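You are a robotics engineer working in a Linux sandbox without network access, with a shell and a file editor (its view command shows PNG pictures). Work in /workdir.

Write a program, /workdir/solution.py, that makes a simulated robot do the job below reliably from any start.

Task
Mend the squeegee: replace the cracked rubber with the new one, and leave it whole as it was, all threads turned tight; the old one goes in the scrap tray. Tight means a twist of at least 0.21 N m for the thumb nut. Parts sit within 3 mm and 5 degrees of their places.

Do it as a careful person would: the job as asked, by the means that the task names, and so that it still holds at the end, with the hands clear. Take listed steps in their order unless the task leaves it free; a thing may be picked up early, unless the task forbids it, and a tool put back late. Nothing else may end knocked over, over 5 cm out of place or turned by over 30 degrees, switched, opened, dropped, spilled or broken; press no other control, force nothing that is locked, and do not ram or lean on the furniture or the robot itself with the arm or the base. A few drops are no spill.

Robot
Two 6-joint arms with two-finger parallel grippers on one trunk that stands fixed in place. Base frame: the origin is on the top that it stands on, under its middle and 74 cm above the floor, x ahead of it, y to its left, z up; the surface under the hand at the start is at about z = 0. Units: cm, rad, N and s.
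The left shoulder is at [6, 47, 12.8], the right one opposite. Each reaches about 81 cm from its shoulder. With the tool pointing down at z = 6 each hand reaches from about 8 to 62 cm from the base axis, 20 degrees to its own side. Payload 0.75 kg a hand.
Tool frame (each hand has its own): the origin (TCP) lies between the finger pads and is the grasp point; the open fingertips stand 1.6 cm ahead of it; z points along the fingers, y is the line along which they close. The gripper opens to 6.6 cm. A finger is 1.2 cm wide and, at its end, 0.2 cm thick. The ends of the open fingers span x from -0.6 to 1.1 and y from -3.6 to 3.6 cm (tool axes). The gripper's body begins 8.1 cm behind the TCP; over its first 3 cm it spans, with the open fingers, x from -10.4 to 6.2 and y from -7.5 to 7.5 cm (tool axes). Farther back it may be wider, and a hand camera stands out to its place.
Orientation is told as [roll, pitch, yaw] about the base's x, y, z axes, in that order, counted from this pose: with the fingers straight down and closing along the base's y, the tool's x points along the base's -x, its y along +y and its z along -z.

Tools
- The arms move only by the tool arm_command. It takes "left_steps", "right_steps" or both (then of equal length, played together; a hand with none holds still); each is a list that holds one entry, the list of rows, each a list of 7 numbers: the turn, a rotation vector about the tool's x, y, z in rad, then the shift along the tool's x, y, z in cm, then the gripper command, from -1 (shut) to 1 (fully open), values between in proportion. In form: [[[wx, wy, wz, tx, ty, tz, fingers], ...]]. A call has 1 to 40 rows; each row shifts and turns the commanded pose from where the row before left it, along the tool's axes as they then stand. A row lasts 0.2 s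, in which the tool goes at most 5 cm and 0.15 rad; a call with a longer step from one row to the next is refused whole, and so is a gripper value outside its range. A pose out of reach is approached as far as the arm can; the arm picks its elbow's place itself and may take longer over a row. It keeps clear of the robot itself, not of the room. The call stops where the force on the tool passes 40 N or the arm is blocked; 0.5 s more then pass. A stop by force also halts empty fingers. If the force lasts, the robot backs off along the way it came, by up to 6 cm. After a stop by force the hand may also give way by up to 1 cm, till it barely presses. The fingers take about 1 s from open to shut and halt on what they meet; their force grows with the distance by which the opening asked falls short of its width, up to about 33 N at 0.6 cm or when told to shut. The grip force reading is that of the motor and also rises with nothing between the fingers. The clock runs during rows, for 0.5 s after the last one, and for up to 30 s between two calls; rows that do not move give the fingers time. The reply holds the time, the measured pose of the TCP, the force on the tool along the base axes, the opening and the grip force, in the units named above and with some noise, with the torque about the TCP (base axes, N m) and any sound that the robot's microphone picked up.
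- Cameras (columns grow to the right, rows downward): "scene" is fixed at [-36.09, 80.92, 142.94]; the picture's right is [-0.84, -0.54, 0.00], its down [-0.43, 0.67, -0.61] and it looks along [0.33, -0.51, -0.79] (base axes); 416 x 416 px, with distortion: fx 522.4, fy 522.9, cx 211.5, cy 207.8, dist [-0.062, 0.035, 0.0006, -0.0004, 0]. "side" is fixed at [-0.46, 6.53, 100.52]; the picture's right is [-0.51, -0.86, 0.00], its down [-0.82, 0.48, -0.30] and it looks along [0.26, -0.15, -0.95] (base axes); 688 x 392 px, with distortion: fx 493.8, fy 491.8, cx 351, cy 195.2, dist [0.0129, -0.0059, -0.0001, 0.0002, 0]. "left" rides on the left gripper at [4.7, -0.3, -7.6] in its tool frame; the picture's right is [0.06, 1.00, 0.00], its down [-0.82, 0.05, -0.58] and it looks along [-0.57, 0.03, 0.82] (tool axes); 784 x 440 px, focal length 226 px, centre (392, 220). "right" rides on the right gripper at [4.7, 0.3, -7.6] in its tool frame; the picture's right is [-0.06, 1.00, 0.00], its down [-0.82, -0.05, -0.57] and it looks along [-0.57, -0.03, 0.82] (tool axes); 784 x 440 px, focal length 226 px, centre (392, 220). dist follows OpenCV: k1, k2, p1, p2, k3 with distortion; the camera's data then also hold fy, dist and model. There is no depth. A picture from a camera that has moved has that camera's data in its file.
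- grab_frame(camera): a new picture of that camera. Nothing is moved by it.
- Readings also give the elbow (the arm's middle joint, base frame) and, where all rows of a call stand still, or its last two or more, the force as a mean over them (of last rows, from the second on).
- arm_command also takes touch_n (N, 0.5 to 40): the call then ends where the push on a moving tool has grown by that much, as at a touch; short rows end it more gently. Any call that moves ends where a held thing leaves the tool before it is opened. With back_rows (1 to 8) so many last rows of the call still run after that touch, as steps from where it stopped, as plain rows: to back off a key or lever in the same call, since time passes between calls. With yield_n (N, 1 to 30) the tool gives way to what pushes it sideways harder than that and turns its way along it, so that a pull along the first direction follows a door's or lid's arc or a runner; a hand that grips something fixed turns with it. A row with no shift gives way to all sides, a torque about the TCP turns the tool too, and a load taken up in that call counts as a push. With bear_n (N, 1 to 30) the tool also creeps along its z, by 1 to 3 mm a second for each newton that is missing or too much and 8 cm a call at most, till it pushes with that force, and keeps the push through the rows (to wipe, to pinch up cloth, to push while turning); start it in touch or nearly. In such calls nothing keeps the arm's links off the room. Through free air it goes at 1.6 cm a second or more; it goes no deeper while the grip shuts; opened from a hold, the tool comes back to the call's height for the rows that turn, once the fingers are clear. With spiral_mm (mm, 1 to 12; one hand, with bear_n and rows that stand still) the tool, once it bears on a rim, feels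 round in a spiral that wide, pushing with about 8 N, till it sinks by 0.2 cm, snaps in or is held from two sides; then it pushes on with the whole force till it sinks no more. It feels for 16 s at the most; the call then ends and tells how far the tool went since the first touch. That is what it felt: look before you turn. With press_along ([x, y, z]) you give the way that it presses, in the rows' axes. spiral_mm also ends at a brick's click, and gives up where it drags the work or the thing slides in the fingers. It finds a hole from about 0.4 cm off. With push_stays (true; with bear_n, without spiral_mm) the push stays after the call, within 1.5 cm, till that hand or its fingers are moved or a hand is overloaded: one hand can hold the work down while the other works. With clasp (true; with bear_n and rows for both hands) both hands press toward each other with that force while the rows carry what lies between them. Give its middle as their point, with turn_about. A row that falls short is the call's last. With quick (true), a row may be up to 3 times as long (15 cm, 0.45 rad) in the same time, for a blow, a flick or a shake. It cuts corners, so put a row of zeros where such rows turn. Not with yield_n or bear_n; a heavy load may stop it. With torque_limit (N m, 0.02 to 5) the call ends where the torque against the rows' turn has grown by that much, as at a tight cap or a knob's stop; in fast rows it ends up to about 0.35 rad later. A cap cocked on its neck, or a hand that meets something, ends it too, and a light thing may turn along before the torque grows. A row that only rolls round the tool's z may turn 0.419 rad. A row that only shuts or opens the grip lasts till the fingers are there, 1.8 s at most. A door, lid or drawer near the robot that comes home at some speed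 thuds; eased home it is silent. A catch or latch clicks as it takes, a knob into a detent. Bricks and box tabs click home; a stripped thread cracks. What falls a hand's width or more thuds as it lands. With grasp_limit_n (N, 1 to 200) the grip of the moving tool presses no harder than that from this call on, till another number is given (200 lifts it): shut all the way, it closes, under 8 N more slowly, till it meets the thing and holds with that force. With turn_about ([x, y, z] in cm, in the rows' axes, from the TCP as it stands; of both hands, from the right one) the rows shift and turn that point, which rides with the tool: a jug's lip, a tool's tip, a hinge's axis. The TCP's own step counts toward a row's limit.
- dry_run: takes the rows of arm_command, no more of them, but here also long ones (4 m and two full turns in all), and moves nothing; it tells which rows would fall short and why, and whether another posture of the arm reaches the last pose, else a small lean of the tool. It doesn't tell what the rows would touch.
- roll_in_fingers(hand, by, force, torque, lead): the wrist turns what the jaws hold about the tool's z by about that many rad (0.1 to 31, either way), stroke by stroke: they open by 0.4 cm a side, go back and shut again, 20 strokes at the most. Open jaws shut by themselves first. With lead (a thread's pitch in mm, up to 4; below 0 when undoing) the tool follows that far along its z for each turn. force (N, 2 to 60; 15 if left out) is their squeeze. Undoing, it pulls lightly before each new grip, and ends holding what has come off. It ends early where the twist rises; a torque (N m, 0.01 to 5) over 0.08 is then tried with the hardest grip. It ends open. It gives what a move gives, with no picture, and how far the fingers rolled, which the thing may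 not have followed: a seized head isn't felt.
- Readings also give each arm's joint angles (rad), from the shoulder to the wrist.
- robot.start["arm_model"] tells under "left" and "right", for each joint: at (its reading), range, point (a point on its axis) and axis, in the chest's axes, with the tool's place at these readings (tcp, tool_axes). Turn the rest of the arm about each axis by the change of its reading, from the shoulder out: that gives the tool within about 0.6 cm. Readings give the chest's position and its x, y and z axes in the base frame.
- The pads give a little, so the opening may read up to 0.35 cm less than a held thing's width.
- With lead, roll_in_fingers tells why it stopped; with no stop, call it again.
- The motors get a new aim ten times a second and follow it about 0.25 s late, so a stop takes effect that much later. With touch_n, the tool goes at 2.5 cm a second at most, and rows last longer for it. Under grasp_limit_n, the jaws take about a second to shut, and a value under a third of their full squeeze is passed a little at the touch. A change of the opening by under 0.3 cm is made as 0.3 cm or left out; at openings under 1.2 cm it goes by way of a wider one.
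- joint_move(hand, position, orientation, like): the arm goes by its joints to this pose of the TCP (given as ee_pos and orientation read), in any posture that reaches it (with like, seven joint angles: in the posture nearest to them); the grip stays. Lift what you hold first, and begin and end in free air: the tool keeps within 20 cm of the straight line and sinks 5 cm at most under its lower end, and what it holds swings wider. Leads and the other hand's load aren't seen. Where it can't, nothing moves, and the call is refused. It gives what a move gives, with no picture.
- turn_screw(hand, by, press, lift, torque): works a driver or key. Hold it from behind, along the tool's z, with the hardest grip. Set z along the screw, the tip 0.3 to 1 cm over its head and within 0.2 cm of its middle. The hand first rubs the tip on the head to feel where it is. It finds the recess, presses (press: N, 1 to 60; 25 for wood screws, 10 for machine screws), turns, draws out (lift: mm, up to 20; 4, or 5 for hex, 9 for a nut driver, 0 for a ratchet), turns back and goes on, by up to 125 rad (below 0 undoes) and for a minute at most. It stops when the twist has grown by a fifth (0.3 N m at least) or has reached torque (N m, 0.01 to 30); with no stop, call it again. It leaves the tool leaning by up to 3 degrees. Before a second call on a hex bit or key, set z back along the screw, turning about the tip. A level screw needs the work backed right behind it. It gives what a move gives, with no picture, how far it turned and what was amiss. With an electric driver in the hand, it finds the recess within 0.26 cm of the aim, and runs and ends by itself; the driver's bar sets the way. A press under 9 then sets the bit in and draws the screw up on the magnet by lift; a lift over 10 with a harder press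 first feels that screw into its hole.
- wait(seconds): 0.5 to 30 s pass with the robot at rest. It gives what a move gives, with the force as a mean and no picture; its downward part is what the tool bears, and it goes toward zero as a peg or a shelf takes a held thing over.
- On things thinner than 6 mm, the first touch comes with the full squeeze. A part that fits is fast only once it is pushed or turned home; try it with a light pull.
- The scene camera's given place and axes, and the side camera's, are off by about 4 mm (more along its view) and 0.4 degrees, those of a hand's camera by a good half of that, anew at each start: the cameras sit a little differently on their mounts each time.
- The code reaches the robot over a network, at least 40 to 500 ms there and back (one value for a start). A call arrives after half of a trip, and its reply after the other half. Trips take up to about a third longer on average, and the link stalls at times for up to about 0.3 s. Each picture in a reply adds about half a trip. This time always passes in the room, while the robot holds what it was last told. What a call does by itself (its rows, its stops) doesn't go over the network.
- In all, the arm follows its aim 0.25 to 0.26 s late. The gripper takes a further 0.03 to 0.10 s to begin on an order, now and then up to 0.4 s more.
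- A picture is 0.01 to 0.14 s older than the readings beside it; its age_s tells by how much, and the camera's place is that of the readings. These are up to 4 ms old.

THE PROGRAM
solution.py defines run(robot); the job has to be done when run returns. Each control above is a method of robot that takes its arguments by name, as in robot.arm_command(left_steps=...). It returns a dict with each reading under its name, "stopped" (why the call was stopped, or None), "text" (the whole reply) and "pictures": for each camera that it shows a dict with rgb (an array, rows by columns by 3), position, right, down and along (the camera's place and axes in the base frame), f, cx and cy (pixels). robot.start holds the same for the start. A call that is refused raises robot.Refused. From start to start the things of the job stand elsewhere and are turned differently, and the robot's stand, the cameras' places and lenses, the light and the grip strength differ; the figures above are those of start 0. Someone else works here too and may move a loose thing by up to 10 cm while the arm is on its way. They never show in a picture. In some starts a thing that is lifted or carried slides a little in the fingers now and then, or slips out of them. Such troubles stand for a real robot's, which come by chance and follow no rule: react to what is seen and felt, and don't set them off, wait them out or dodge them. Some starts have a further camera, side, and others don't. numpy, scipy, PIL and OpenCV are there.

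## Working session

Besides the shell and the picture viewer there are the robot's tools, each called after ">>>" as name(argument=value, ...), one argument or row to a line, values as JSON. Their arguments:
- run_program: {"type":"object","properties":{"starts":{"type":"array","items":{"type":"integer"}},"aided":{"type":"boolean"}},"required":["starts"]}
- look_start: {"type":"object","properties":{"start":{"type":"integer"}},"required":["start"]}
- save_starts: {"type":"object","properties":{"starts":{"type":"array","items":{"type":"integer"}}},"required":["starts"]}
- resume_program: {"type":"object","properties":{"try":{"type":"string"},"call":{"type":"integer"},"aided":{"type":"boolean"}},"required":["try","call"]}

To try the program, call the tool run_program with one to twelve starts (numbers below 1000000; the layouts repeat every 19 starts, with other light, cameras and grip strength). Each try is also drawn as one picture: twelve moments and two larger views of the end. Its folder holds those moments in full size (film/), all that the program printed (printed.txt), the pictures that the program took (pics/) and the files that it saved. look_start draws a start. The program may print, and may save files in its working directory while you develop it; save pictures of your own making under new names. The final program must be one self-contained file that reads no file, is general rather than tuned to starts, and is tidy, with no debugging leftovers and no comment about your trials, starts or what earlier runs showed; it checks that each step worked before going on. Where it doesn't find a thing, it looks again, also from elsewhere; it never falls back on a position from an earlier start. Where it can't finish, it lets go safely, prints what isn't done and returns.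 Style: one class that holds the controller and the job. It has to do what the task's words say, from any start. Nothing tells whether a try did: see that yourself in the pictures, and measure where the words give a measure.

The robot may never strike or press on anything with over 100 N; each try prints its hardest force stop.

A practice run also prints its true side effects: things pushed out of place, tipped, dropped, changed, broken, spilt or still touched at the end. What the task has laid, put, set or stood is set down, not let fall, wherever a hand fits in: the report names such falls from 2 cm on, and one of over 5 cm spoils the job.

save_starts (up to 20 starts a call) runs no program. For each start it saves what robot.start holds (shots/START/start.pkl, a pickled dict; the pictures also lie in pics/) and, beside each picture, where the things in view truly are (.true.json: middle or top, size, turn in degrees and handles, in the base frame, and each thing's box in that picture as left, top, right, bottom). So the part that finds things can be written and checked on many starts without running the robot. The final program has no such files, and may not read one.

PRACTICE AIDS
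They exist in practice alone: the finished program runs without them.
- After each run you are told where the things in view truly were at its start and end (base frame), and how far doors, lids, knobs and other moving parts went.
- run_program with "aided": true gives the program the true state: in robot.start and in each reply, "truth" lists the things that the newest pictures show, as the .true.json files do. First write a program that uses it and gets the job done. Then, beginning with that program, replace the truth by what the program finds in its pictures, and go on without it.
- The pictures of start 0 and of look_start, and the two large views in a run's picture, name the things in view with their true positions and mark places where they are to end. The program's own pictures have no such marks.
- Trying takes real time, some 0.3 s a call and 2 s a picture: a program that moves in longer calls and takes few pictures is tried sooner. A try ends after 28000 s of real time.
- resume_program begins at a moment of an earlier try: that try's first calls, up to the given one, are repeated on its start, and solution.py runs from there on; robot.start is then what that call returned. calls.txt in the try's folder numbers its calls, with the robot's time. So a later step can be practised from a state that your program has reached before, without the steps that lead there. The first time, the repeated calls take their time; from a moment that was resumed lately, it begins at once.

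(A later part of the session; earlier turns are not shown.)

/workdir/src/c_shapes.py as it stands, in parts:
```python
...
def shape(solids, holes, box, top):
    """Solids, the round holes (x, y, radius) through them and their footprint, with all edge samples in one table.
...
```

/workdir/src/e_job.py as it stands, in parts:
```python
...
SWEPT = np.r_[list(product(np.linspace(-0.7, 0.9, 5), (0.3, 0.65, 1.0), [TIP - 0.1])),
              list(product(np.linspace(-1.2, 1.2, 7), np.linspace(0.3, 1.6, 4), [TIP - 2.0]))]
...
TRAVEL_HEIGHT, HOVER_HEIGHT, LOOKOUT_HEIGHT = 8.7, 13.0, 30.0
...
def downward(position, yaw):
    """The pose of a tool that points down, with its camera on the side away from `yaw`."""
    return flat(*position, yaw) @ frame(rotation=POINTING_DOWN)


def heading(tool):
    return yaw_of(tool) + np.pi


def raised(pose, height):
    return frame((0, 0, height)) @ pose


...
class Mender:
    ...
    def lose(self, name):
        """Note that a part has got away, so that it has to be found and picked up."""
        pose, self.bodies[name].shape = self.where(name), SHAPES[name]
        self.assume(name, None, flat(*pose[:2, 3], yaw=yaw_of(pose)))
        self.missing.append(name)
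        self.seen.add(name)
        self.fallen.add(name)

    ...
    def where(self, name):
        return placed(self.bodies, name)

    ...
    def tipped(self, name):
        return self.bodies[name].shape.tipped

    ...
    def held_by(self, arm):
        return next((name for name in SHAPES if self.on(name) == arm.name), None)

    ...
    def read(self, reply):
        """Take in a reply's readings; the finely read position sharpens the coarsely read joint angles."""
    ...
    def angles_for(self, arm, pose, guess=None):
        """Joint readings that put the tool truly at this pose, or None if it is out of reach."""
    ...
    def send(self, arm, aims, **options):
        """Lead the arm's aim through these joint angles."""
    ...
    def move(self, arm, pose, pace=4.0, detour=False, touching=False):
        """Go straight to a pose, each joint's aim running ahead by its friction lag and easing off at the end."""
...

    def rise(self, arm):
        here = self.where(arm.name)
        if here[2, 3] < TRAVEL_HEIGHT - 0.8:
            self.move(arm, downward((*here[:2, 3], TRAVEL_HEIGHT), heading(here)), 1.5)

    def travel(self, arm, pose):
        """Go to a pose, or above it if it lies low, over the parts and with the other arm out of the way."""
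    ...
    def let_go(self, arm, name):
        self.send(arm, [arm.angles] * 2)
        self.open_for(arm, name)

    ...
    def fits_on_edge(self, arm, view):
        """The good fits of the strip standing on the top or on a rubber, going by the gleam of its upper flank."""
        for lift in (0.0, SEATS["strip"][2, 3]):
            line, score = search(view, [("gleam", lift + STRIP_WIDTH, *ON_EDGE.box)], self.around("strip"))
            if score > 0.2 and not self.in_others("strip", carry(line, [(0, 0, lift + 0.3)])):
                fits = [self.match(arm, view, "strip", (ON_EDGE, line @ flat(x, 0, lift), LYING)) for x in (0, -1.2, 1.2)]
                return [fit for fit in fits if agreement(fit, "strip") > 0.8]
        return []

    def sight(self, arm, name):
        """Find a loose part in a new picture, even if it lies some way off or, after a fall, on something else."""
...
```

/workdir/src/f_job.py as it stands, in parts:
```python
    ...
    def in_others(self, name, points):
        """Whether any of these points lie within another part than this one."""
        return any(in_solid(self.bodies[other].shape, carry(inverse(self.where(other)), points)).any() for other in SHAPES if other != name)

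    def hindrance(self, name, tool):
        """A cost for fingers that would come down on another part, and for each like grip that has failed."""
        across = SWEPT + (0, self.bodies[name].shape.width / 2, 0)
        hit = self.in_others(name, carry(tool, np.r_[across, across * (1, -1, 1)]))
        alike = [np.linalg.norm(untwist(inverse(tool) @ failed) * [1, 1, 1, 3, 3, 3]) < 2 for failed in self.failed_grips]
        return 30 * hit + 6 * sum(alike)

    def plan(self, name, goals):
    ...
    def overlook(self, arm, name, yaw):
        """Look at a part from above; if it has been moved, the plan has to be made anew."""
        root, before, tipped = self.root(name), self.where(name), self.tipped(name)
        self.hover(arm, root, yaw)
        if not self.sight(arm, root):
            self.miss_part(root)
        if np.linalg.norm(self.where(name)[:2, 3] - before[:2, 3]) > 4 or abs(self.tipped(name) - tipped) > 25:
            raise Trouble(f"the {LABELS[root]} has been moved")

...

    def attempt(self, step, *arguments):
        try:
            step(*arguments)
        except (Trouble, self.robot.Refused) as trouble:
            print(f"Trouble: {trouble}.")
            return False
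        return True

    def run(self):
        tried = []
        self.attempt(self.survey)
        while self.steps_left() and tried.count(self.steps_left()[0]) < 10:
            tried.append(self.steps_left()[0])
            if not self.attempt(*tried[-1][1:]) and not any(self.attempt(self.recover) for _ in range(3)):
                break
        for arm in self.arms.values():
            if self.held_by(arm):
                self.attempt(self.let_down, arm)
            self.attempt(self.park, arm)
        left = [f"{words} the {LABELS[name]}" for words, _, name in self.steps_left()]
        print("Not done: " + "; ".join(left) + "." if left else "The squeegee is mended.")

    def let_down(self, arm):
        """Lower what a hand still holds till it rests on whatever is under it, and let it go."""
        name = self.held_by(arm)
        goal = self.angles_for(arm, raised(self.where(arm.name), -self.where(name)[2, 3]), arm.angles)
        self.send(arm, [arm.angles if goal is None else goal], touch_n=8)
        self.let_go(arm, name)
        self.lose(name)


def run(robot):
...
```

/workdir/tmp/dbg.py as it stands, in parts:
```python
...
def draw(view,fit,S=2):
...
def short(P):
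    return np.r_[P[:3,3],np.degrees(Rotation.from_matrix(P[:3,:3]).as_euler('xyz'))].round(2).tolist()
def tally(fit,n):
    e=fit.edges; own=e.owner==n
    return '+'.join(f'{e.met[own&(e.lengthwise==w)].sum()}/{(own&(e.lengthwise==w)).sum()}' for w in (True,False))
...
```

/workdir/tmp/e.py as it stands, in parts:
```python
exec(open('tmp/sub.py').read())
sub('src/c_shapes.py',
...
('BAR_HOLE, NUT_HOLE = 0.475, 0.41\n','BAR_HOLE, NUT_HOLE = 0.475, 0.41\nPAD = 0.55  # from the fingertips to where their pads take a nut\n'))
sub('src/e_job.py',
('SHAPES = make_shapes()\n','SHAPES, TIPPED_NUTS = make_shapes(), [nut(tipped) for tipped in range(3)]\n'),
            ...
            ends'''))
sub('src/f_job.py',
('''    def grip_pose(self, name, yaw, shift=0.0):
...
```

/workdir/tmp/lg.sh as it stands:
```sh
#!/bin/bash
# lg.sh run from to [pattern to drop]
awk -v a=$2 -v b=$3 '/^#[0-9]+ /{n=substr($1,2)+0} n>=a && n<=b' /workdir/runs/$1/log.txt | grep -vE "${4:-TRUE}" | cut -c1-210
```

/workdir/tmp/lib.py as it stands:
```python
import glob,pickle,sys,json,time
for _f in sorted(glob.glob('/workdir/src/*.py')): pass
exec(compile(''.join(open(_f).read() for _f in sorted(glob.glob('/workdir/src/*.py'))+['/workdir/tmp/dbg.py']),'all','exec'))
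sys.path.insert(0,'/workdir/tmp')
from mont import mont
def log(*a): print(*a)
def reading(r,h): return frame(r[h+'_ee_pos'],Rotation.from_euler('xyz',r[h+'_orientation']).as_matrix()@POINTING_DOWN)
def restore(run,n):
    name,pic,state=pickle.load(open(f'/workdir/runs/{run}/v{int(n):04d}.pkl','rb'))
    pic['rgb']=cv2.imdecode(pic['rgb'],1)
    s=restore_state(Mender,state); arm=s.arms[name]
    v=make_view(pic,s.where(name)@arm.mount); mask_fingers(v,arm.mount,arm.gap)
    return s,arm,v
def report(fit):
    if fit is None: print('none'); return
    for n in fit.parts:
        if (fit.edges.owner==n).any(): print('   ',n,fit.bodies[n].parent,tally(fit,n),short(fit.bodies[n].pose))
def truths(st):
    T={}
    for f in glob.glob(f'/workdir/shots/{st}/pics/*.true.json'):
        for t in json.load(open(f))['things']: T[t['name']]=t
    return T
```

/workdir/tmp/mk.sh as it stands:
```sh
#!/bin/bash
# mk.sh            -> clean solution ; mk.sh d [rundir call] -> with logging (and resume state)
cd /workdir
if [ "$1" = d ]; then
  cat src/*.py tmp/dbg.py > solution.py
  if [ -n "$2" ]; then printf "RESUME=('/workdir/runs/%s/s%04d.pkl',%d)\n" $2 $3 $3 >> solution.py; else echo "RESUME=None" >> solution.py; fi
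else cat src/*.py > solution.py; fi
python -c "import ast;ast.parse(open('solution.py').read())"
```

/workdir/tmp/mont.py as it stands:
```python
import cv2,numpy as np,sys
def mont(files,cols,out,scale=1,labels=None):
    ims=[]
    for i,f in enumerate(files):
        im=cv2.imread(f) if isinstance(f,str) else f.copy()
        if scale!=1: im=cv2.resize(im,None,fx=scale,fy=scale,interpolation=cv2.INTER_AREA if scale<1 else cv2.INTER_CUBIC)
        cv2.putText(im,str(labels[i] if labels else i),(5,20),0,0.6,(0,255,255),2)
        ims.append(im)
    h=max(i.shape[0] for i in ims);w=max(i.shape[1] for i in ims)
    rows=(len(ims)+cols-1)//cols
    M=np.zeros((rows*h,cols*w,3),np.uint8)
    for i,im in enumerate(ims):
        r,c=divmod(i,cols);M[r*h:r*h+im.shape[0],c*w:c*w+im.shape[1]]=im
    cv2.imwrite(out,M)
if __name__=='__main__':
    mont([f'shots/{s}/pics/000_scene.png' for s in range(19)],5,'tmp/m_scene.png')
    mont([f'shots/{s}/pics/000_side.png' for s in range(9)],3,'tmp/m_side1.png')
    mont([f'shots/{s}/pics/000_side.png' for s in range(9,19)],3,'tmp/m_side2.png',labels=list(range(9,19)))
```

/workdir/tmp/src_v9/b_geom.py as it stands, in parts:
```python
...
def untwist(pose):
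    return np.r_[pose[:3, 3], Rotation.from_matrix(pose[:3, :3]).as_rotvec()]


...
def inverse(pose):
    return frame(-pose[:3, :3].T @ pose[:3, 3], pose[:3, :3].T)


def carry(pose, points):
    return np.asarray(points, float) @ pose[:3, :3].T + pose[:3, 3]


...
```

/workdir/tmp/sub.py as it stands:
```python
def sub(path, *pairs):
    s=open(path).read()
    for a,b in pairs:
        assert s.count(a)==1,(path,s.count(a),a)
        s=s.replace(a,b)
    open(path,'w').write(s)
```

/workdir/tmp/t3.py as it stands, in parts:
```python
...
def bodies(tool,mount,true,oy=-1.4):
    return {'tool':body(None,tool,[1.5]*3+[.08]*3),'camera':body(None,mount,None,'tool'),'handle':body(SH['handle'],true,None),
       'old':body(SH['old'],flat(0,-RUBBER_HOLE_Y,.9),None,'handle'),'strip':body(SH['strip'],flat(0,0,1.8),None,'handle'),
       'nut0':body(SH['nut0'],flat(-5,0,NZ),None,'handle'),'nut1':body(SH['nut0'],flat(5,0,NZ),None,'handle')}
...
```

```bash
cd /workdir && tmp/lg.sh 045_start204 284 362 'TRUE (squee|cla|cra|scr|thumb|lid)|fit |^ +(handle|strip|old|nut)|grab|== (plan|sight|push|recov)|-> True' | sed -E "s/q6 [-0-9.]+ //; s/Tz [-0-9.]+ //; s/\['stops.*//; s/gap .*//; s/mm \[.*//" | cut -c1-130 | awk '!/TRUE/ || $0!=p {print} /TRUE/{p=$0}' | head -75
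```

```text
#284 t=555.2 r 3  pos [7.72, 5.08, 7.73] F [-0.5, 2.0, 1.7] 
== lose new @284
!! TROUBLE in deliver harness drop
== find new @284
#285 t=556.6 l 3  pos [29.91, 48.04, 24.08] F [0.6, 0.2, -0.3] 
#286 t=562.5 r 25  pos [30.09, -48.25, 23.73] F [-3.4, 0.8, -4.7] 
     to [ 30.1  -47.56  24.  ] miss [ 0.1 -0.3  1.3] 
#287 t=566.9 l 18  pos [6.08, 3.61, 12.82] F [0.2, 6.0, -2.3] 
     to [ 5.15  4.1  13.  ] miss [-1.8  1.   2.5] 
      TRUE new rubber [7.5, 2.3, 0.5] -60.0 0 [0.0, 0.9]
       new None [6.83, 2.4, 0.0, 0.0, 0.0, -61.51]
== deliver new @288
   -> left 5.21 cost 23.5 0.0 True
   -> left 5.21 cost 23.5 7.8 True
== approach left new 5.2096936964110085 .. @288
#289 t=570.7 l 3  pos [6.07, 3.57, 12.86] F [0.2, 4.0, -0.2] 
#290 t=574.3 l 14  pos [6.91, 3.03, 12.82] F [-0.2, -0.4, 0.1] 
     to [ 6.12  3.72 13.  ] miss [-1.  -0.   2.5] 
       new None [6.83, 2.3, 0.0, 0.0, 0.02, -61.51]
#292 t=577.2 l 7  pos [4.25, 8.2, 8.2] F [-0.8, -6.0, -0.9] 
     to [3.25 8.89 8.7 ] miss [-1.3  2.9  5.6] 
#293 t=579.2 l 6  pos [4.07, 8.22, 5.74] F [0.2, 3.6, -1.8] 
     to [3.25 8.89 5.64] miss [-0.3  1.9 -0.4] 
       new None [6.82, 2.24, 0.0, -0.0, 0.03, -61.44]
#295 t=580.9 l 7  pos [4.08, 8.12, 4.97] F [-0.3, -1.5, 4.3] 
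!! TROUBLE in approach the left arm fell short of its aim
#296 t=583.0 l 7  pos [4.32, 8.56, 7.76] F [0.5, 1.2, -2.5] 
     to [3.47 8.84 8.7 ] miss [2.7 3.5 9.7] 
== deliver new @296
   -> left 2.07 cost 33.3 0.0 True
   -> left 5.21 cost 39.0 7.9 True
== approach left new 5.210938320587303 .. @296
#297 t=584.6 l 3  pos [4.32, 8.55, 7.78] F [0.8, 2.3, -2.6] 
#298 t=586.3 l 5  pos [4.41, 8.57, 8.54] F [1.0, 0.6, -2.1] 
     to [3.65 9.24 8.7 ] miss [-0.3  0.9  2. ] 
#299 t=588.5 l 7  pos [6.74, 2.87, 13.14] F [-0.4, -5.6, 1.9] 
     to [ 6.1   3.56 13.  ] miss [-0.5 -1.5 -0.9] 
       new None [6.82, 2.23, 0.0, -0.0, 0.03, -61.41]
#301 t=591.3 l 7  pos [3.9, 8.06, 8.71] F [0.3, -3.9, -0.8] 
     to [3.23 8.81 8.7 ] miss [-0.7 -0.5  0.5] 
#302 t=593.5 l 7  pos [3.74, 8.13, 5.79] F [-1.1, -1.8, -0.3] 
     to [3.23 8.81 5.64] miss [ 0.6 -1.  -0.9] 
       new None [6.82, 2.21, 0.0, -0.01, 0.04, -61.43]
#304 t=595.4 l 7  pos [3.82, 8.09, 4.9] F [-0.7, -2.3, 4.1] 
!! TROUBLE in approach the left arm fell short of its aim
#305 t=597.5 l 7  pos [3.95, 8.37, 7.76] F [-0.1, -3.9, -0.7] 
     to [3.21 8.8  8.7 ] miss [ 1.9  1.8 10. ] 
== deliver new @305
   -> left 2.07 cost 36.6 0.0 True
   -> left 5.21 cost 40.2 7.5 True
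== approach left new 5.211031347779895 .. @305
#306 t=599.1 l 3  pos [3.96, 8.36, 7.77] F [-0.4, -0.5, -0.5] 
#307 t=600.8 l 5  pos [4.08, 8.34, 8.75] F [0.2, -4.2, 0.5] 
     to [3.28 9.05 8.7 ] miss [-0.8  1.   0.2] 
#308 t=603.0 l 7  pos [6.84, 3.04, 13.01] F [-0.5, -2.8, 1.0] 
     to [ 6.1   3.53 13.  ] miss [0.7 0.2 0.9] 
       new None [6.81, 2.19, 0.0, -0.01, 0.04, -61.41]
#310 t=605.9 l 7  pos [11.29, -4.8, 8.67] F [-1.3, 10.5, -2.4] 
     to [10.4 -4.4  8.7] miss [-0.2  1.5  1.4] 
#311 t=608.1 l 7  pos [11.15, -4.76, 5.22] F [0.2, 0.2, -1.2] 
     to [10.4  -4.4   5.38] miss [1.  0.8 2.7] 
       new None [6.81, 2.28, 0.0, -0.0, 0.05, -61.31]
#313 t=610.8 l 7  pos [11.26, -4.9, 2.58] F [-0.3, -8.1, 9.1] 
     to [10.41 -4.3   1.88] miss [-1.4  0.1 -6.5] 
#314 t=612.5 l 5  pos [11.24, -4.89, 2.6] F [-0.8, 15.1, 0.9] 
     to [10.41 -4.3   1.88] miss [-1.2 -0.  -6.8] 
#315 t=614.2 l 5  pos [11.24, -4.92, 2.58] F [-0.6, 3.8, 9.9] 
     to [10.41 -4.3   1.88] miss [-1.5 -0.1 -6.6] 
#316 t=616.0 l 5  pos [11.23, -4.93, 2.58] F [-0.6, 7.8, 9.0] 
     to [10.41 -4.3   1.88] miss [-1.5 -0.3 -6.6] 
       new None [6.81, 2.27, 0.0, -0.0, 0.05, -61.34]
#318 t=618.3 l 5  pos [11.26, -5.09, 2.59] F [-0.3, -1.1, 12.5] 
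     to [10.41 -4.31  1.88] miss [-2.7 -0.6 -6.8] 
#319 t=620.0 l 5  pos [11.24, -5.06, 2.59] F [0.0, -2.2, 13.4] 
     to [10.41 -4.31  1.88] miss [-2.3 -0.6 -6.8] 
```

```bash
cd /workdir && tmp/lg.sh 045_start202 514 600 'TRUE (squee|cla|cra|scr|new|lid)|fit |^ +(handle|strip|old|new)|grab|== (plan|sight|push)|-> True|  to ' | sed -E "s/Tz [-0-9.]+ //; s/\['stops.*//; s/F \[.*\] gap/gap/" | cut -c1-130 | awk '!/TRUE/ || !($0 in p) {print} /TRUE/{p[$0]=1}' | grep -v "^#" | head -70
```

```text
== lose nut0 @514
!! TROUBLE in deliver harness drop
== recover @514
== find nut0 @514
      TRUE thumb nut [39.0, -9.5, 1.3] 143.0 90 [-0.5, 3.1]
      TRUE thumb nut [20.7, -18.2, 0.8] -38.0 0 [0.0, 1.5]
       nut0~90 None [39.78, -9.64, -0.09, -3.41, 1.47, 51.59]
== turn_over nut0 @517
== take_off nut0 @517
   -> right 0.9 cost 0.3 0.0 True
== approach right nut0 0.9003852102398939 .. @517
       nut0~90 None [40.38, -8.57, -0.0, -0.0, -0.0, -128.02]
       nut0~90 None [40.39, -8.56, -0.0, -0.0, -0.0, -127.61]
       nut0~90 None [40.38, -8.56, -0.0, -0.0, -0.01, -127.55]
      TRUE thumb nut [39.1, -9.5, 6.5] 143.0 90 [4.7, 8.4]
== tipping_spot right @529
   -> [36.0, -53.0, 0.0, 0.0, 0.0, 77.97]
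== set_down right nut0 .. @531
      TRUE thumb nut [36.0, -51.3, 7.2] -15.0 91 [5.4, 9.1]
      TRUE thumb nut [36.3, -50.9, 1.3] -13.0 90 [-0.5, 3.1]
       nut0~90 None [36.09, -52.21, -0.0, -0.0, -0.0, 76.33]
== approach right nut0 1.3322765217514096 .. @540
       nut0~90 None [36.45, -51.17, -0.0, 0.0, 0.01, -103.42]
       nut0~90 None [36.52, -51.15, -0.0, 0.0, 0.0, -103.6]
       nut0~90 None [36.53, -51.13, -0.0, 0.0, 0.0, -103.5]
      TRUE thumb nut [36.3, -50.9, 6.6] -12.0 90 [4.8, 8.4]
       nut0~90 right [-0.96, -0.01, 2.44, -179.91, -39.72, -0.22]
== set_down right nut0 .. @552
!! TROUBLE in set_down a place is out of the right arm's reach
== recover @553
== tipping_spot right @553
   -> [36.0, -53.0, 0.0, 0.0, 0.0, 77.97]
== set_down right nut0 .. @555
!! TROUBLE in set_down a place is out of the right arm's reach
== recover @555
== tipping_spot right @555
   -> [36.0, -53.0, 0.0, 0.0, 0.0, 77.97]
== set_down right nut0 .. @557
!! TROUBLE in set_down a place is out of the right arm's reach
== recover @557
== tipping_spot right @557
   -> [36.0, -53.0, 0.0, 0.0, 0.0, 77.97]
== set_down right nut0 .. @559
!! TROUBLE in set_down a place is out of the right arm's reach
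== lose nut0 @562
```

```bash
cd /workdir && export OMP_NUM_THREADS=1 && awk '/^#[0-9]+ /{n=substr($1,2)+0} n>=514 && n<=552' runs/045_start202/log.txt | grep -E "grab right|fit nut0" | cut -c1-70 | head -40; cat tmp/ov.py
```

```text
#517 grab right
   fit nut0  {'nut0': '0/0+9/78'} tool [ 0.01 -0.03 -0.   -0.    0.   
   fit nut0 guess0 {'nut0': '0/0+30/80'} tool [ 0.04 -0.02  0.01  0.  
   fit nut0 guess0 {'nut0': '0/0+37/78'} tool [ 0.08 -0.01 -0.02 -0.  
   fit nut0 guess90 {'nut0': '0/0+43/49'} tool [ 0.05 -0.08 -0.   -0. 
   fit nut0 guess0 {'nut0': '0/0+36/76'} tool [-0.02  0.01  0.01  0.  
   fit nut0 guess90 {'nut0': '0/0+35/43'} tool [ 0.02 -0.02 -0.    0. 
#520 grab right
   fit nut0  {'nut0': '0/0+26/93'} tool [ 0.02 -0.01  0.01  0.    0.  
   fit nut0 guess0 {'nut0': '0/0+42/78'} tool [-0.04  0.01 -0.07  0.  
#523 grab right
   fit nut0  {'nut0': '0/0+32/80'} tool [-0.02 -0.   -0.06  0.   -0.  
#525 grab right
   fit nut0  {'nut0': '0/0+29/76'} tool [-0.   -0.    0.02 -0.   -0.  
#529 grab right
#534 grab right
#540 grab right
   fit nut0  {'nut0': '0/0+33/80'} tool [ 0.01  0.05 -0.04 -0.   -0.  
#543 grab right
   fit nut0  {'nut0': '0/0+8/93'} tool [ 0.04 -0.    0.05 -0.    0.   
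   fit nut0 guess0 {'nut0': '0/0+48/78'} tool [-0.   -0.03 -0.03  0.  
   fit nut0 guess90 {'nut0': '0/0+80/80'} tool [ 0.01 -0.06 -0.15  0. 
#546 grab right
   fit nut0  {'nut0': '0/0+44/59'} tool [ 0.06  0.02 -0.09 -0.   -0.  
#548 grab right
   fit nut0  {'nut0': '0/0+49/65'} tool [ 0.04  0.   -0.03  0.   -0.  
#552 grab right
exec(open('/workdir/tmp/lib.py').read())
ims=[]
for p in sys.argv[1:]:
    run,n,name=p.split('/')
    s,arm,v=restore(run,n)
    fit=s.match(arm,v,s.root(name)); report(fit)
    e=fit.edges; c=e.pixel[e.owner==name].mean(0) if (e.owner==name).any() else np.array([392,200])
    S=3; im=draw(v,fit,S)
    ims.append(cv2.getRectSubPix(im,(200*S,240*S),(float(c[0]*S),float(max(c[1],120)*S))).copy())
mont(ims,min(len(ims),3),'/workdir/tmp/m1.png',1 if len(ims)<3 else .8,labels=[a[9:] for a in sys.argv[1:]])
```

```bash
cd /workdir && export OMP_NUM_THREADS=1 && cat > tmp/ov2.py <<'E'
# ov2.py run/call/part ... : replay sight() and draw the accepted fit
exec(open('/workdir/tmp/lib.py').read())
ims=[]
for p in sys.argv[1:]:
    run,n,name=p.split('/'); run=run[:3]+'_start'+run[3:]
    s,arm,v=restore(run,n); s.view_from=lambda arm:v; got=[]
    acc=s.accept; s.accept=lambda arm,f:(got.append(f),acc(arm,f))
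    s.sight(arm,name); fit=got[0]; print(p,s.tipped(name),tally(fit,name),short(s.where(name)))
    c=fit.edges.pixel.mean(0); S=5; im=draw(v,fit,S)
    ims.append(cv2.getRectSubPix(im,(90*S,90*S),(float(c[0]*S),float(c[1]*S))).copy())
mont(ims,min(len(ims),4),'/workdir/tmp/m1.png',1,labels=sys.argv[1:])
E
python tmp/ov2.py 045202/517/nut0 045202/520/nut0 045202/523/nut0 045202/525/nut0 045202/540/nut0 045202/543/nut0 045202/546/nut0 045202/548/nut0
```

```text
045202/517/nut0 90 0/0+35/43 [39.78, -9.64, -0.09, -3.41, 1.47, 51.59]
045202/520/nut0 90 0/0+49/80 [40.38, -8.57, -0.0, -0.0, -0.0, -128.02]
045202/523/nut0 90 0/0+66/96 [39.77, -9.37, -0.0, 0.0, -0.0, 52.22]
045202/525/nut0 90 0/0+29/76 [40.38, -8.56, -0.0, -0.0, -0.01, -127.55]
045202/540/nut0 90 0/0+52/63 [36.39, -51.26, -0.0, 0.0, -0.0, -103.29]
045202/543/nut0 90 0/0+80/80 [36.45, -51.17, -0.0, 0.0, 0.01, -103.42]
045202/546/nut0 90 0/0+44/59 [36.52, -51.15, -0.0, 0.0, 0.0, -103.6]
045202/548/nut0 90 0/0+49/65 [36.53, -51.13, -0.0, 0.0, 0.0, -103.5]
```

View /workdir/tmp/m1.png

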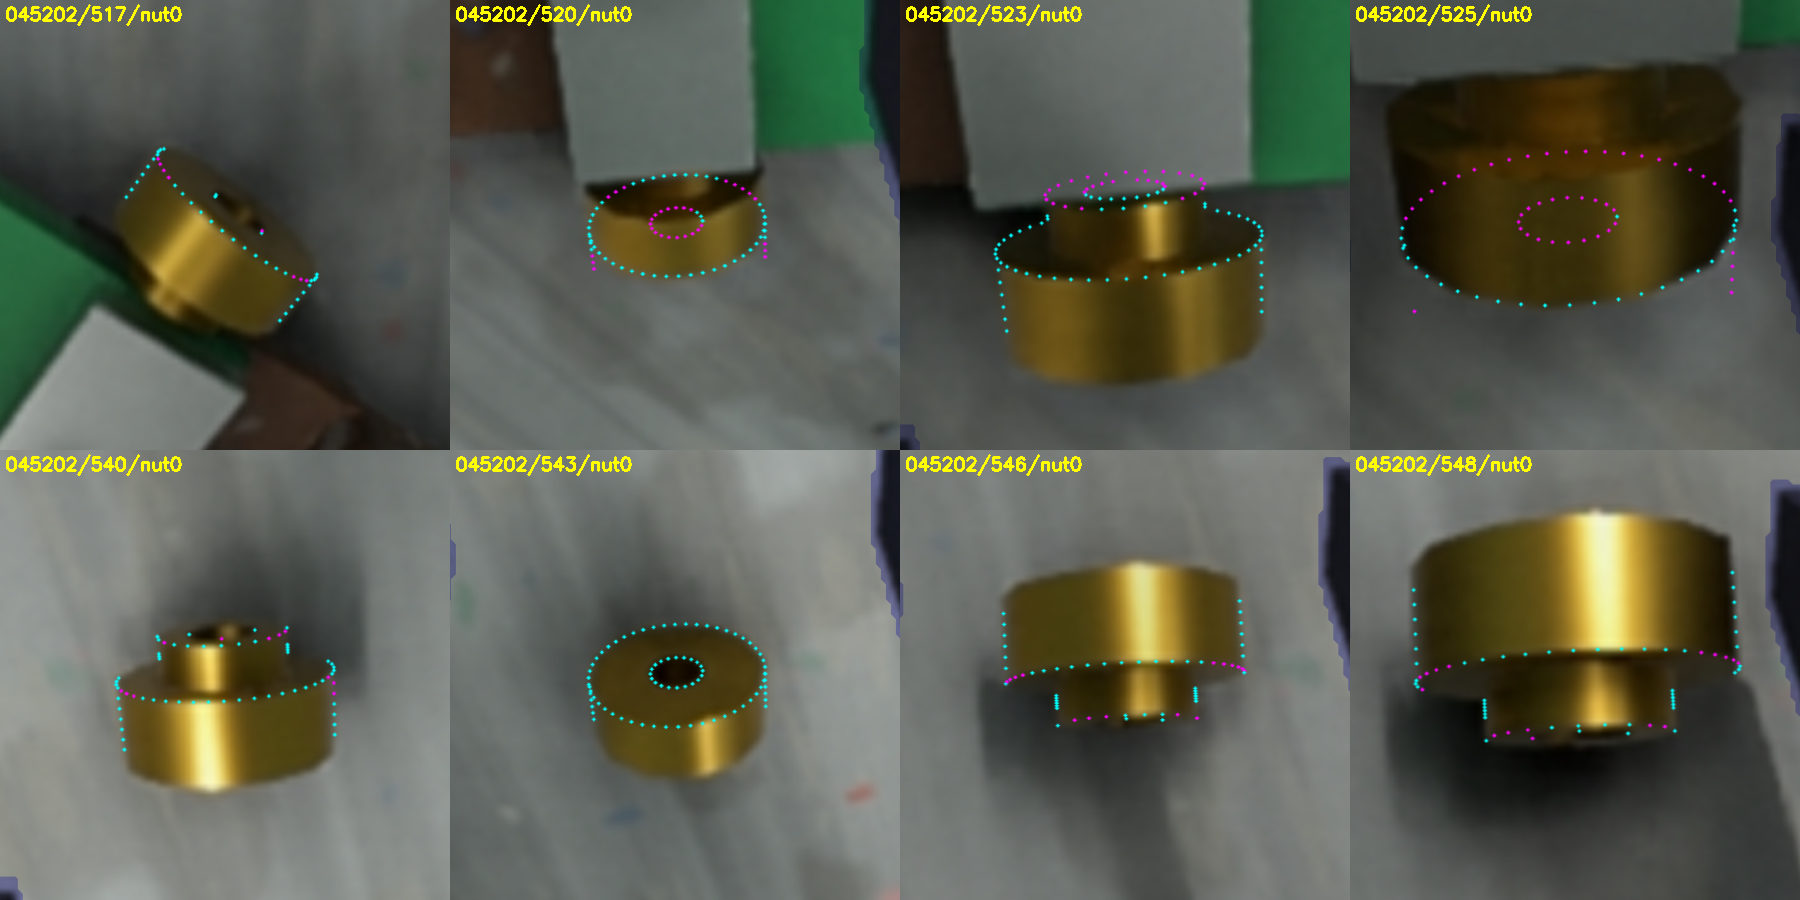

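```bash
cd /workdir && export OMP_NUM_THREADS=1 && python - <<'E'
exec(open('tmp/sub.py').read())
sub('src/e_job.py',('''    def rise(self, arm):
        here = self.where(arm.name)
        if here[2, 3] < TRAVEL_HEIGHT - 0.8:
            self.move(arm, downward((*here[:2, 3], TRAVEL_HEIGHT), heading(here)), 1.5)
''','''    def rise(self, arm):
        """Draw a hand back along its fingers till it is over the parts."""
        here = self.where(arm.name)
        if here[2, 3] < TRAVEL_HEIGHT - 0.8:
            self.move(arm, downward(carry(here, (0, 0, (TRAVEL_HEIGHT - here[2, 3]) / here[2, 2])), heading(here)), 1.5)
'''),('''            if score > 0.2 and not self.in_others("strip", carry(line, [(0, 0, lift + 0.3)])):
''','''            borne, blocked = (self.in_others("strip", carry(line, [(0, 0, lift + z)])) for z in (-0.3, 0.3))
            if score > 0.2 and (borne or not lift) and not blocked:
'''))
sub('src/f_job.py',('''        """A cost for fingers that would come down on another part, and for each like grip that has failed."""
        across = SWEPT + (0, self.bodies[name].shape.width / 2, 0)
        hit = self.in_others(name, carry(tool, np.r_[across, across * (1, -1, 1)]))
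''','''        """A cost for fingers that would come down on another part or just beside it, and for each like grip that has failed."""
        across = SWEPT + (0, self.bodies[name].shape.width / 2, 0)
        swept = np.r_[across, across * (1, -1, 1)]
        hit, grazed = (self.in_others(name, carry(tool, swept * (spread, 1, 1))) for spread in (1, 2))
'''),('''        return 30 * hit + 6 * sum(alike)
''','''        return max(30 * hit, 8 * grazed) + 6 * sum(alike)
'''),('''        if np.linalg.norm(self.where(name)[:2, 3] - before[:2, 3]) > 4 or abs(self.tipped(name) - tipped) > 25:
''','''        change = untwist(inverse(before) @ self.where(name))
        turned = abs(change[5]) > 1 and not self.bodies[name].shape.round
        if np.linalg.norm(change[:2]) > 4 or turned or abs(self.tipped(name) - tipped) > 25:
'''),('''            if not self.attempt(*tried[-1][1:]) and not any(self.attempt(self.recover) for _ in range(3)):
                break
        for arm in self.arms.values():
            if self.held_by(arm):
                self.attempt(self.let_down, arm)
            self.attempt(self.park, arm)
''','''            if not self.attempt(*tried[-1][1:]) and not any(map(self.attempt, [self.recover] * 3 + [self.let_down])):
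                break
        for arm in self.arms.values():
            if not self.held_by(arm):
                self.attempt(self.park, arm)
'''),('''
    def let_down(self, arm):
        """Lower what a hand still holds till it rests on whatever is under it, and let it go."""
        name = self.held_by(arm)
        goal = self.angles_for(arm, raised(self.where(arm.name), -self.where(name)[2, 3]), arm.angles)
        self.send(arm, [arm.angles if goal is None else goal], touch_n=8)
        self.let_go(arm, name)
        self.lose(name)
''',''),('''    def attempt(self, step, *arguments):
''','''    def let_down(self):
        """As a last resort: lower what a hand still holds till it rests on whatever is under it, and let it go."""
        for arm in self.arms.values():
            name = self.held_by(arm)
            if name:
                goal = self.angles_for(arm, raised(self.where(arm.name), -self.where(name)[2, 3]), arm.angles)
                self.send(arm, [arm.angles if goal is None else goal], touch_n=8)
                self.let_go(arm, name)
                self.lose(name)
                self.rise(arm)

    def attempt(self, step, *arguments):
'''))
E
python tmp/askew.py strip clamp | sed 's/np.float64//g' | head -2; cat tmp/mock.py | head -50; python tmp/mock.py | tail -8; cat tmp/until.sh tmp/resc.sh
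```

```text
031120 310 47.0 -> 55 dz0.1 xy0.6 s7.8 | 032120 312 47.0 -> 52 dz-0.2 xy0.7 s7.6 | 033120 312 47.0 -> 54 dz0.1 xy0.6 s7.4 | 034120 312 47.0 -> 54 dz0.1 xy0.6 s7.3 | 035132 479 45.0 -> 52 dz-0.2 xy1.0 s6.3 | 035132 498 45.0 -> 90 dz0.9 xy1.3 s8.8 | 035134 439 7.0 -> none | 035134 444 7.0 -> none | 035136 529 30.0 -> 10 dz-0.0 xy0.1 s8.9 | 035138 465 15.0 -> 22 dz-0.6 xy0.2 s7.4 | 038132 617 26.0 -> 20 dz-0.4 xy0.5 s8.8 | 043132 483 45.0 -> 56 dz-0.2 xy0.2 s10.9 | 044132 483 45.0 -> 56 dz-0.2 xy1.3 s11.1 | 045200 449 67.0 -> 90 dz0.8 xy0.2 s10.4 | 045201 541 90.0 -> none | 045202 377 11.0 -> none | 045202 400 8.0 -> none | 045207 452 8.0 -> none | 
 82 views; median 1.0 over 3: 18 over 8: 11
"""Kinematic stand-in with ideal vision: checks the job's logic and planning only."""
exec(open('/workdir/tmp/lib.py').read())
class Refused(Exception): pass
class Mock:
    Refused=Refused
    def __init__(s,st):
        s.start=pickle.load(open(f'/workdir/shots/{st}/start.pkl','rb')); d=s.start
        chest=frame(d["chest position"], np.array(d["chest axes"]).T)
        s.ch={h:make_chain(d['arm_model'][h],chest) for h in HANDS}; s.q={h:s.ch[h].at.copy() for h in HANDS}; s.gap={h:6.6 for h in HANDS}
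        s.t=0; s.n=0; s.job=None; s.tz=0; s.bad=[]
    def reply(s,stopped=None):
        r={'stopped':stopped}
        for h in HANDS:
            a=np.zeros(7); a[JOINTS]=s.q[h]; r[h+'_joint angles']=a; r[h+'_ee_pos']=forward(s.ch[h],s.q[h])[0][:3,3]; r[h+'_finger_gap']=s.gap[h]; r[h+'_ft_torque']=[0,0,s.tz]
        return r
    def grab_frame(s,camera): s.t+=.3; return {'pictures':s.start['pictures']}
    def arm_command(s,torque_limit=None,bear_n=None,spiral_mm=None,**k):
        (key,rows),=k.items(); h=key[:-6]; s.t+=.8+.2*len(rows[0]); s.n+=1; J=s.job; stop=None; s.tz=0
        for r in rows[0]:
            P=forward(s.ch[h],s.q[h])[0]@twist(np.r_[r[3:6],r[:3]]); q0=s.q[h]
            if abs(np.array(r[:6])).max()>0: s.q[h],short=solve(s.ch[h],P,s.q[h])
            if abs(s.q[h][5])>3.05 or s.q[h][2]<0.3: s.bad.append(('joint',s.q[h].round(2).tolist()))
            B=J.board; J.board=None; g=J.clearance(J.arms[h],*P[:3,3],heading(P)); J.board=B
            if g<-0.5: s.bad.append(('post',round(g,1),P[:2,3].round(0).tolist()))
            if s.leaf is not None:
                L=carry(inverse(P),s.leaf)
                def bd(lo,hi): return np.linalg.norm(np.maximum(np.maximum(np.array(lo)-L,L-np.array(hi)),0),axis=1).min()
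                d=min(bd((-10.4,-7.5,-12),(6.2,7.5,-8.1)),bd((-4,-4,-24),(4,4,-8)),bd((3,-3,-14),(9,3,-6)),bd((-3,-5,-8),(3,5,1.7)),bd((-9,-2.7,1),(9,2.7,2)) if J.held_by(J.arms[h]) in ('old','new','strip') else 99)
                if d<s.near[0]: s.near=(round(d,1),h,P[:3,3].round(0).tolist(),round(np.degrees(wrap(heading(P)))),J.notes[-1:] )
            want=3.3*(r[6]+1)
            near=[n for n in ('nut0','nut1','strip','old','new') if min(np.linalg.norm((J.grip_pose(n,0)@frame((k,0,0)))[:3,3]-P[:3,3]) for k in ((0,) if n in NUTS else (0,-3,3,-6,6)))<(2.8 if n in NUTS else .6) or J.on(n)==h]
            s.gap[h]=max(want,SHAPES[near[0]].width-.2) if near else want
            if near and want==0 and near[0] in NUTS and J.on(near[0])=='handle':
                b=J.bodies[near[0]]; z=b.pose[2,3]-HANDS[h]*(s.q[h][5]-q0[5])*PITCH/2/np.pi
                b.pose=raised(SEATS[near[0]],np.clip(z,2.6,3.32)-2.6)
                if z<2.6:
                    s.tz=.5
                    if torque_limit: stop='torque'; break
        return s.reply(stop)
class Ideal(Mender):
    def view_from(s,arm): return make_view(s.robot.start['pictures'][arm.name],s.where(arm.name)@arm.mount) if s.held_by(arm) in ('old','new','strip','nut0','nut1') else None
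    def match(s,arm,view,root,guess=None): return Record(bodies=s.bodies)
    def accept(s,arm,fit): pass
    def sight(s,arm,name): arm.knows.add(name); return True
    def shows(s,arm,*n,root=None): return True
    def leads(s,name): yield s.truth[name]
    def fixed_views(s): return s.views
    def room_map(s):
        s.wide=super().room_map(); return s.wide
    def plan(s,*a):
The squeegee is mended.
16 t 899 calls 403 nut0:l nut1:r strip:r old:l new:r strip:r nut0:l nut0:l nut1:r nut1:r  0 LEAF 1.4 right [51.0, -16.0, 9.0]
The squeegee is mended.
14 t 851 calls 396 nut0:l nut1:l strip:l old:l(5) new:r new:r(5) strip:l nut0:l nut0:l nut1:l nut1:l  0 LEAF 7.9 left [34.0, 28.0, 8.0]
The squeegee is mended.
17 t 841 calls 395 nut0:r nut1:r strip:r old:l new:r strip:r nut0:r nut0:r nut1:r nut1:r  0 LEAF 2.8 right [26.0, -20.0, -0.0]
The squeegee is mended.
18 t 869 calls 409 nut0:r nut1:r strip:r old:r* old:l new:r strip:r nut0:r nut0:r nut1:r nut1:r  0 LEAF 2.8 right [34.0, -35.0, 13.0]
#!/bin/bash
# until.sh run call words part
cd /workdir; tmp/mk.sh d $1 $2; cat tmp/stop.py >> solution.py; echo "UNTIL=('$3','$4')" >> solution.py
#!/bin/bash
# resc.sh run truename part
grep -E "^!!|^== (push_clear|take_off|deliver|lose|find|set_down|slip_on|turn_over)|TRUE ($2)|       $3(~| None| left| right| tray)|-> (left|right) .*cost|gap [0-9.]+ (2[5-9]|3[0-9])\.[0-9] *$" /workdir/runs/$1/log.txt | sed -E 's/^#([0-9]+) .*gap ([0-9.]+) .*/gap \2/; s/ +/ /g; s/ \[[0-9.-]+, [0-9.]+\]$//' | cut -c1-100 | awk '{k=$1 $2; if ($1=="TRUE") {if (t[$2$3]==$0) next; t[$2$3]=$0} else if ($1=="gap") {if (g==int($2*3)) next; g=int($2*3)} else if ($1!="==" && $1!="!!" && $1!="->") {if (k==last) next; last=k}; print}' | head -${4:-45}
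```

```bash
cd /workdir && grep -nE "^== find strip|=== DROP strip" runs/045_start201/log.txt | cut -c1-80; tmp/until.sh 045_start200 501 fit nut0; tail -12 tmp/stop.py
```

```text
1697:=== DROP strip 400 [1.99, 2.25, 4.01, 0.0, 0.0, -10.06]
1706:== find strip @403
1830:== find strip @429
1885:=== DROP strip 445 [4.85, 2.01, 3.81, 0.0, 0.0, 9.55]
1892:== find strip @447
1997:== find strip @466
2097:=== DROP strip 483 [-2.56, 1.8, 4.51, 0.0, 0.0, -5.68]
2104:== find strip @485
2238:== find strip @508
2362:== find strip @535
2401:== find strip @541
2520:== find strip @572
2639:== find strip @603

def _stop(s,*a): raise SystemExit
class Short(Debug):
    def steps_left(s):
        steps=super().steps_left()
        return [] if steps and (steps[0][0],steps[0][2])==UNTIL else steps
def run(robot):
    restore_state(Short,open(RESUME[0],'rb').read(),Spy(robot,RESUME[1])).run()
```

>>> resume_program(
  try="045_start200",
  call=501,
)

```text
start 200: the program ran to its end; ended at 1051 s after 69 calls; force stops 0; side effects: none; picture: runs/047_start200/film.png
truly, at the start (base frame, cm): squeegee handle middle [19.6, -28.0, 2.2], turned -94.0 degrees; new rubber middle [54.4, -36.1, 0.5], turned -172.0 degrees; clamp strip middle [16.4, -27.8, 2.2], turned -94.0 degrees; thumb nut middle [16.7, -22.8, 3.3], turned -94.0 degrees; thumb nut middle [16.0, -32.8, 3.3], turned -94.0 degrees; cracked rubber middle [15.0, -27.7, 1.4], turned -94.0 degrees; scrap top [31.4, 17.5, 0.4], turned -100.0 degrees; scrap tray middle [31.4, 17.5, 1.3], turned -100.0 degrees; lid middle [67.0, 79.0, 8.1], turned -80.0 degrees
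truly, at the end (base frame, cm): squeegee handle middle [20.3, -27.7, 2.2], turned -94.0 degrees; new rubber middle [15.5, -27.4, 1.4], turned -94.0 degrees; clamp strip middle [17.1, -27.4, 2.2], turned 86.0 degrees; thumb nut middle [20.4, -12.9, 0.8], turned -28.0 degrees; thumb nut middle [29.5, -36.5, 0.8], turned -12.0 degrees; cracked rubber middle [31.3, 18.7, 0.9], turned -85.0 degrees; scrap top [31.4, 17.5, 0.4], turned -100.0 degrees; scrap tray middle [31.4, 17.5, 1.3], turned -100.0 degrees
Trouble: the clamp strip doesn't lie where it was put.
The squeegee is mended.
```

```bash
cd /workdir && ls runs | tail -2 && tmp/resc.sh 047_start200 "clamp" strip 24; tmp/until.sh 045_start205 442 fit nut0; tail -1 solution.py
```

```text
046_start163
047_start200
== find strip @504
 strip~90 None [17.23, -26.32, 1.8, -0.0, -0.0, 66.93]
== take_off strip @507
== push_clear strip @507
 -> right 1.17 cost 0.2 0.0 True
 -> right 1.17 cost 0.2 0.0 True
gap 0.7
 strip~90 right [0.08, 0.02, 2.32, -179.71, 0.97, -179.93]
== set_down right strip .. @523
== lose strip @531
!! TROUBLE in set_down the clamp strip doesn't lie where it was put
== find strip @531
 strip None [29.92, -20.61, -0.0, -0.0, 0.0, 82.01]
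== deliver strip @534
== push_clear strip @534
 -> right 4.57 cost 0.2 0.0 True
 -> right 4.57 cost 0.2 0.0 True
gap 2.4
 strip right [-0.13, -0.01, 2.11, 179.84, -0.75, -0.15]
== slip_on right strip @545
UNTIL=('fit','nut0')
```

>>> resume_program(
  try="045_start205",
  call=442,
)

```text
start 205: the program ran to its end; ended at 895 s after 68 calls; force stops 0; side effects: none; picture: runs/048_start205/film.png
truly, at the start (base frame, cm): squeegee handle middle [26.4, 7.5, 2.2], turned -144.0 degrees; new rubber middle [26.3, -18.3, 0.5], turned 127.0 degrees; clamp strip middle [24.6, 10.1, 2.2], turned -144.0 degrees; thumb nut middle [28.6, 13.0, 3.3], turned -144.0 degrees; thumb nut middle [20.5, 7.2, 3.3], turned -144.0 degrees; cracked rubber middle [23.7, 11.3, 1.4], turned -144.0 degrees; scrap top [24.1, 34.2, 0.4], turned -106.0 degrees; squeegee leaflet middle [52.9, -5.9, 13.3], turned -92.0 degrees; scrap tray middle [24.1, 34.2, 1.3], turned -106.0 degrees
truly, at the end (base frame, cm): squeegee handle middle [27.0, 6.9, 2.2], turned -145.0 degrees; new rubber middle [24.3, 10.5, 1.4], turned -145.0 degrees; clamp strip middle [25.2, 9.5, 2.2], turned 35.0 degrees; thumb nut middle [35.6, 20.3, 0.8], turned -53.0 degrees; thumb nut middle [14.5, 15.0, 0.8], turned -37.0 degrees; cracked rubber middle [24.2, 34.2, 0.9], turned -106.0 degrees; scrap tray middle [24.1, 34.2, 1.3], turned -106.0 degrees
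Trouble: the clamp strip doesn't lie where it was put.
The squeegee is mended.
```

```bash
cd /workdir && tmp/until.sh 045_start201 485 fit nut0; tail -1 solution.py
```

```text
UNTIL=('fit','nut0')
```

>>> resume_program(
  try="045_start201",
  call=485,
)

```text
start 201: the program ran to its end; ended at 978 s after 95 calls; force stops 0; side effects: none; picture: runs/049_start201/film.png
truly, at the start (base frame, cm): squeegee handle middle [21.8, 1.4, 2.2], turned -109.0 degrees; new rubber middle [22.0, -23.3, 0.5], turned 175.0 degrees; clamp strip middle [18.7, 2.4, 2.2], turned -109.0 degrees; thumb nut middle [20.3, 7.1, 3.3], turned -109.0 degrees; thumb nut middle [17.1, -2.3, 3.3], turned -109.0 degrees; cracked rubber middle [17.4, 2.9, 1.4], turned -109.0 degrees; scrap top [26.7, 30.2, 0.4], turned -76.0 degrees; scrap tray middle [26.7, 30.2, 1.3], turned -76.0 degrees; squeegee leaflet middle [49.7, -3.9, 13.3], turned -81.0 degrees
truly, at the end (base frame, cm): squeegee handle middle [22.1, 1.3, 2.2], turned -110.0 degrees; new rubber middle [17.7, 2.9, 1.4], turned -111.0 degrees; clamp strip middle [19.1, 2.3, 2.2], turned 70.0 degrees; thumb nut middle [17.0, 17.6, 0.8], turned -29.0 degrees; thumb nut middle [11.2, 22.5, 0.8], turned -36.0 degrees; cracked rubber middle [26.7, 30.3, 0.9], turned -76.0 degrees; scrap top [26.7, 30.1, 0.4], turned -76.0 degrees; scrap tray middle [26.7, 30.1, 1.3], turned -76.0 degrees
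Trouble: the left arm was stopped (stopped in row 4 (left hand): the held thing left the tool; the commanded pose is now the measured one).
Trouble: the clamp strip has been moved.
The squeegee is mended.
```

```bash
cd /workdir && tmp/resc.sh 049_start201 "clamp" strip 30; tmp/until.sh 045_start202 514 "screw down" nut0; tail -1 solution.py
```

```text
== find strip @488
 strip None [24.97, 5.78, 2.14, 3.95, 0.53, -115.38]
== deliver strip @494
== push_clear strip @494
 -> left 1.13 cost 0.1 0.0 True
 -> left 1.13 cost 0.1 0.0 True
gap 2.4
 strip left [0.02, 0.01, 1.85, 179.68, -0.13, -0.21]
== slip_on left strip @506
!! TROUBLE in slip_on the left arm was stopped (stopped in row 4 (left hand): the held thing left th
== lose strip @512
== find strip @513
 strip~-37 None [25.2, -3.86, 1.78, 1.24, 0.2, 69.8]
== take_off strip @527
== push_clear strip @527
 -> right 1.22 cost 2.7 0.0 True
 -> right 1.22 cost 2.7 0.0 True
 strip None [25.06, -3.7, 2.38, -1.19, -0.28, 69.91]
!! TROUBLE in approach the clamp strip has been moved
== deliver strip @530
== push_clear strip @530
 -> left 4.36 cost 0.6 0.0 True
 -> left 4.36 cost 0.6 0.0 True
 strip left [0.07, -0.01, 1.93, -178.91, 0.14, -0.15]
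== slip_on left strip @542
UNTIL=('screw down','nut0')
```

>>> resume_program(
  try="045_start202",
  call=514,
)

```text
start 202: the program ran to its end; ended at 1428 s after 191 calls; force stops 0; side effects: none; picture: runs/050_start202/film.png
truly, at the start (base frame, cm): squeegee handle middle [35.6, -19.6, 2.2], turned -125.0 degrees; new rubber middle [22.5, -41.4, 0.5], turned -58.0 degrees; clamp strip middle [32.9, -17.8, 2.2], turned -125.0 degrees; thumb nut middle [35.8, -13.7, 3.3], turned -125.0 degrees; thumb nut middle [30.1, -21.9, 3.3], turned -125.0 degrees; cracked rubber middle [31.8, -17.0, 1.4], turned -125.0 degrees; scrap top [29.3, 21.7, 0.4], turned -102.0 degrees; scrap tray middle [29.3, 21.7, 1.3], turned -102.0 degrees; lid middle [67.0, 79.0, 8.1], turned -80.0 degrees; squeegee leaflet middle [61.6, -18.9, 13.3], turned -82.0 degrees
truly, at the end (base frame, cm): squeegee handle middle [35.5, -19.3, 2.2], turned -126.0 degrees; new rubber middle [31.8, -16.5, 1.4], turned -125.0 degrees; clamp strip middle [32.8, -17.5, 2.2], turned -125.0 degrees; thumb nut middle [35.8, -13.3, 4.1], turned -60.0 degrees; thumb nut middle [20.7, -18.2, 0.8], turned -38.0 degrees; cracked rubber middle [30.9, 21.7, 0.9], turned -108.0 degrees; scrap top [29.3, 21.7, 0.4], turned -102.0 degrees; scrap tray middle [29.3, 21.7, 1.3], turned -102.0 degrees; squeegee leaflet middle [61.6, -18.9, 13.3], turned -82.0 degrees
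Trouble: the first thumb nut isn't where it was.
Trouble: the first thumb nut isn't where it was.
Trouble: the first thumb nut doesn't show where it should be.
Trouble: the first thumb nut doesn't show where it should be.
Trouble: the first thumb nut doesn't show where it should be.
Trouble: the first thumb nut has been moved.
Trouble: the first thumb nut doesn't show where it should be.
Trouble: the first thumb nut doesn't show where it should be.
Trouble: the first thumb nut doesn't lie where it was put.
The squeegee is mended.
```

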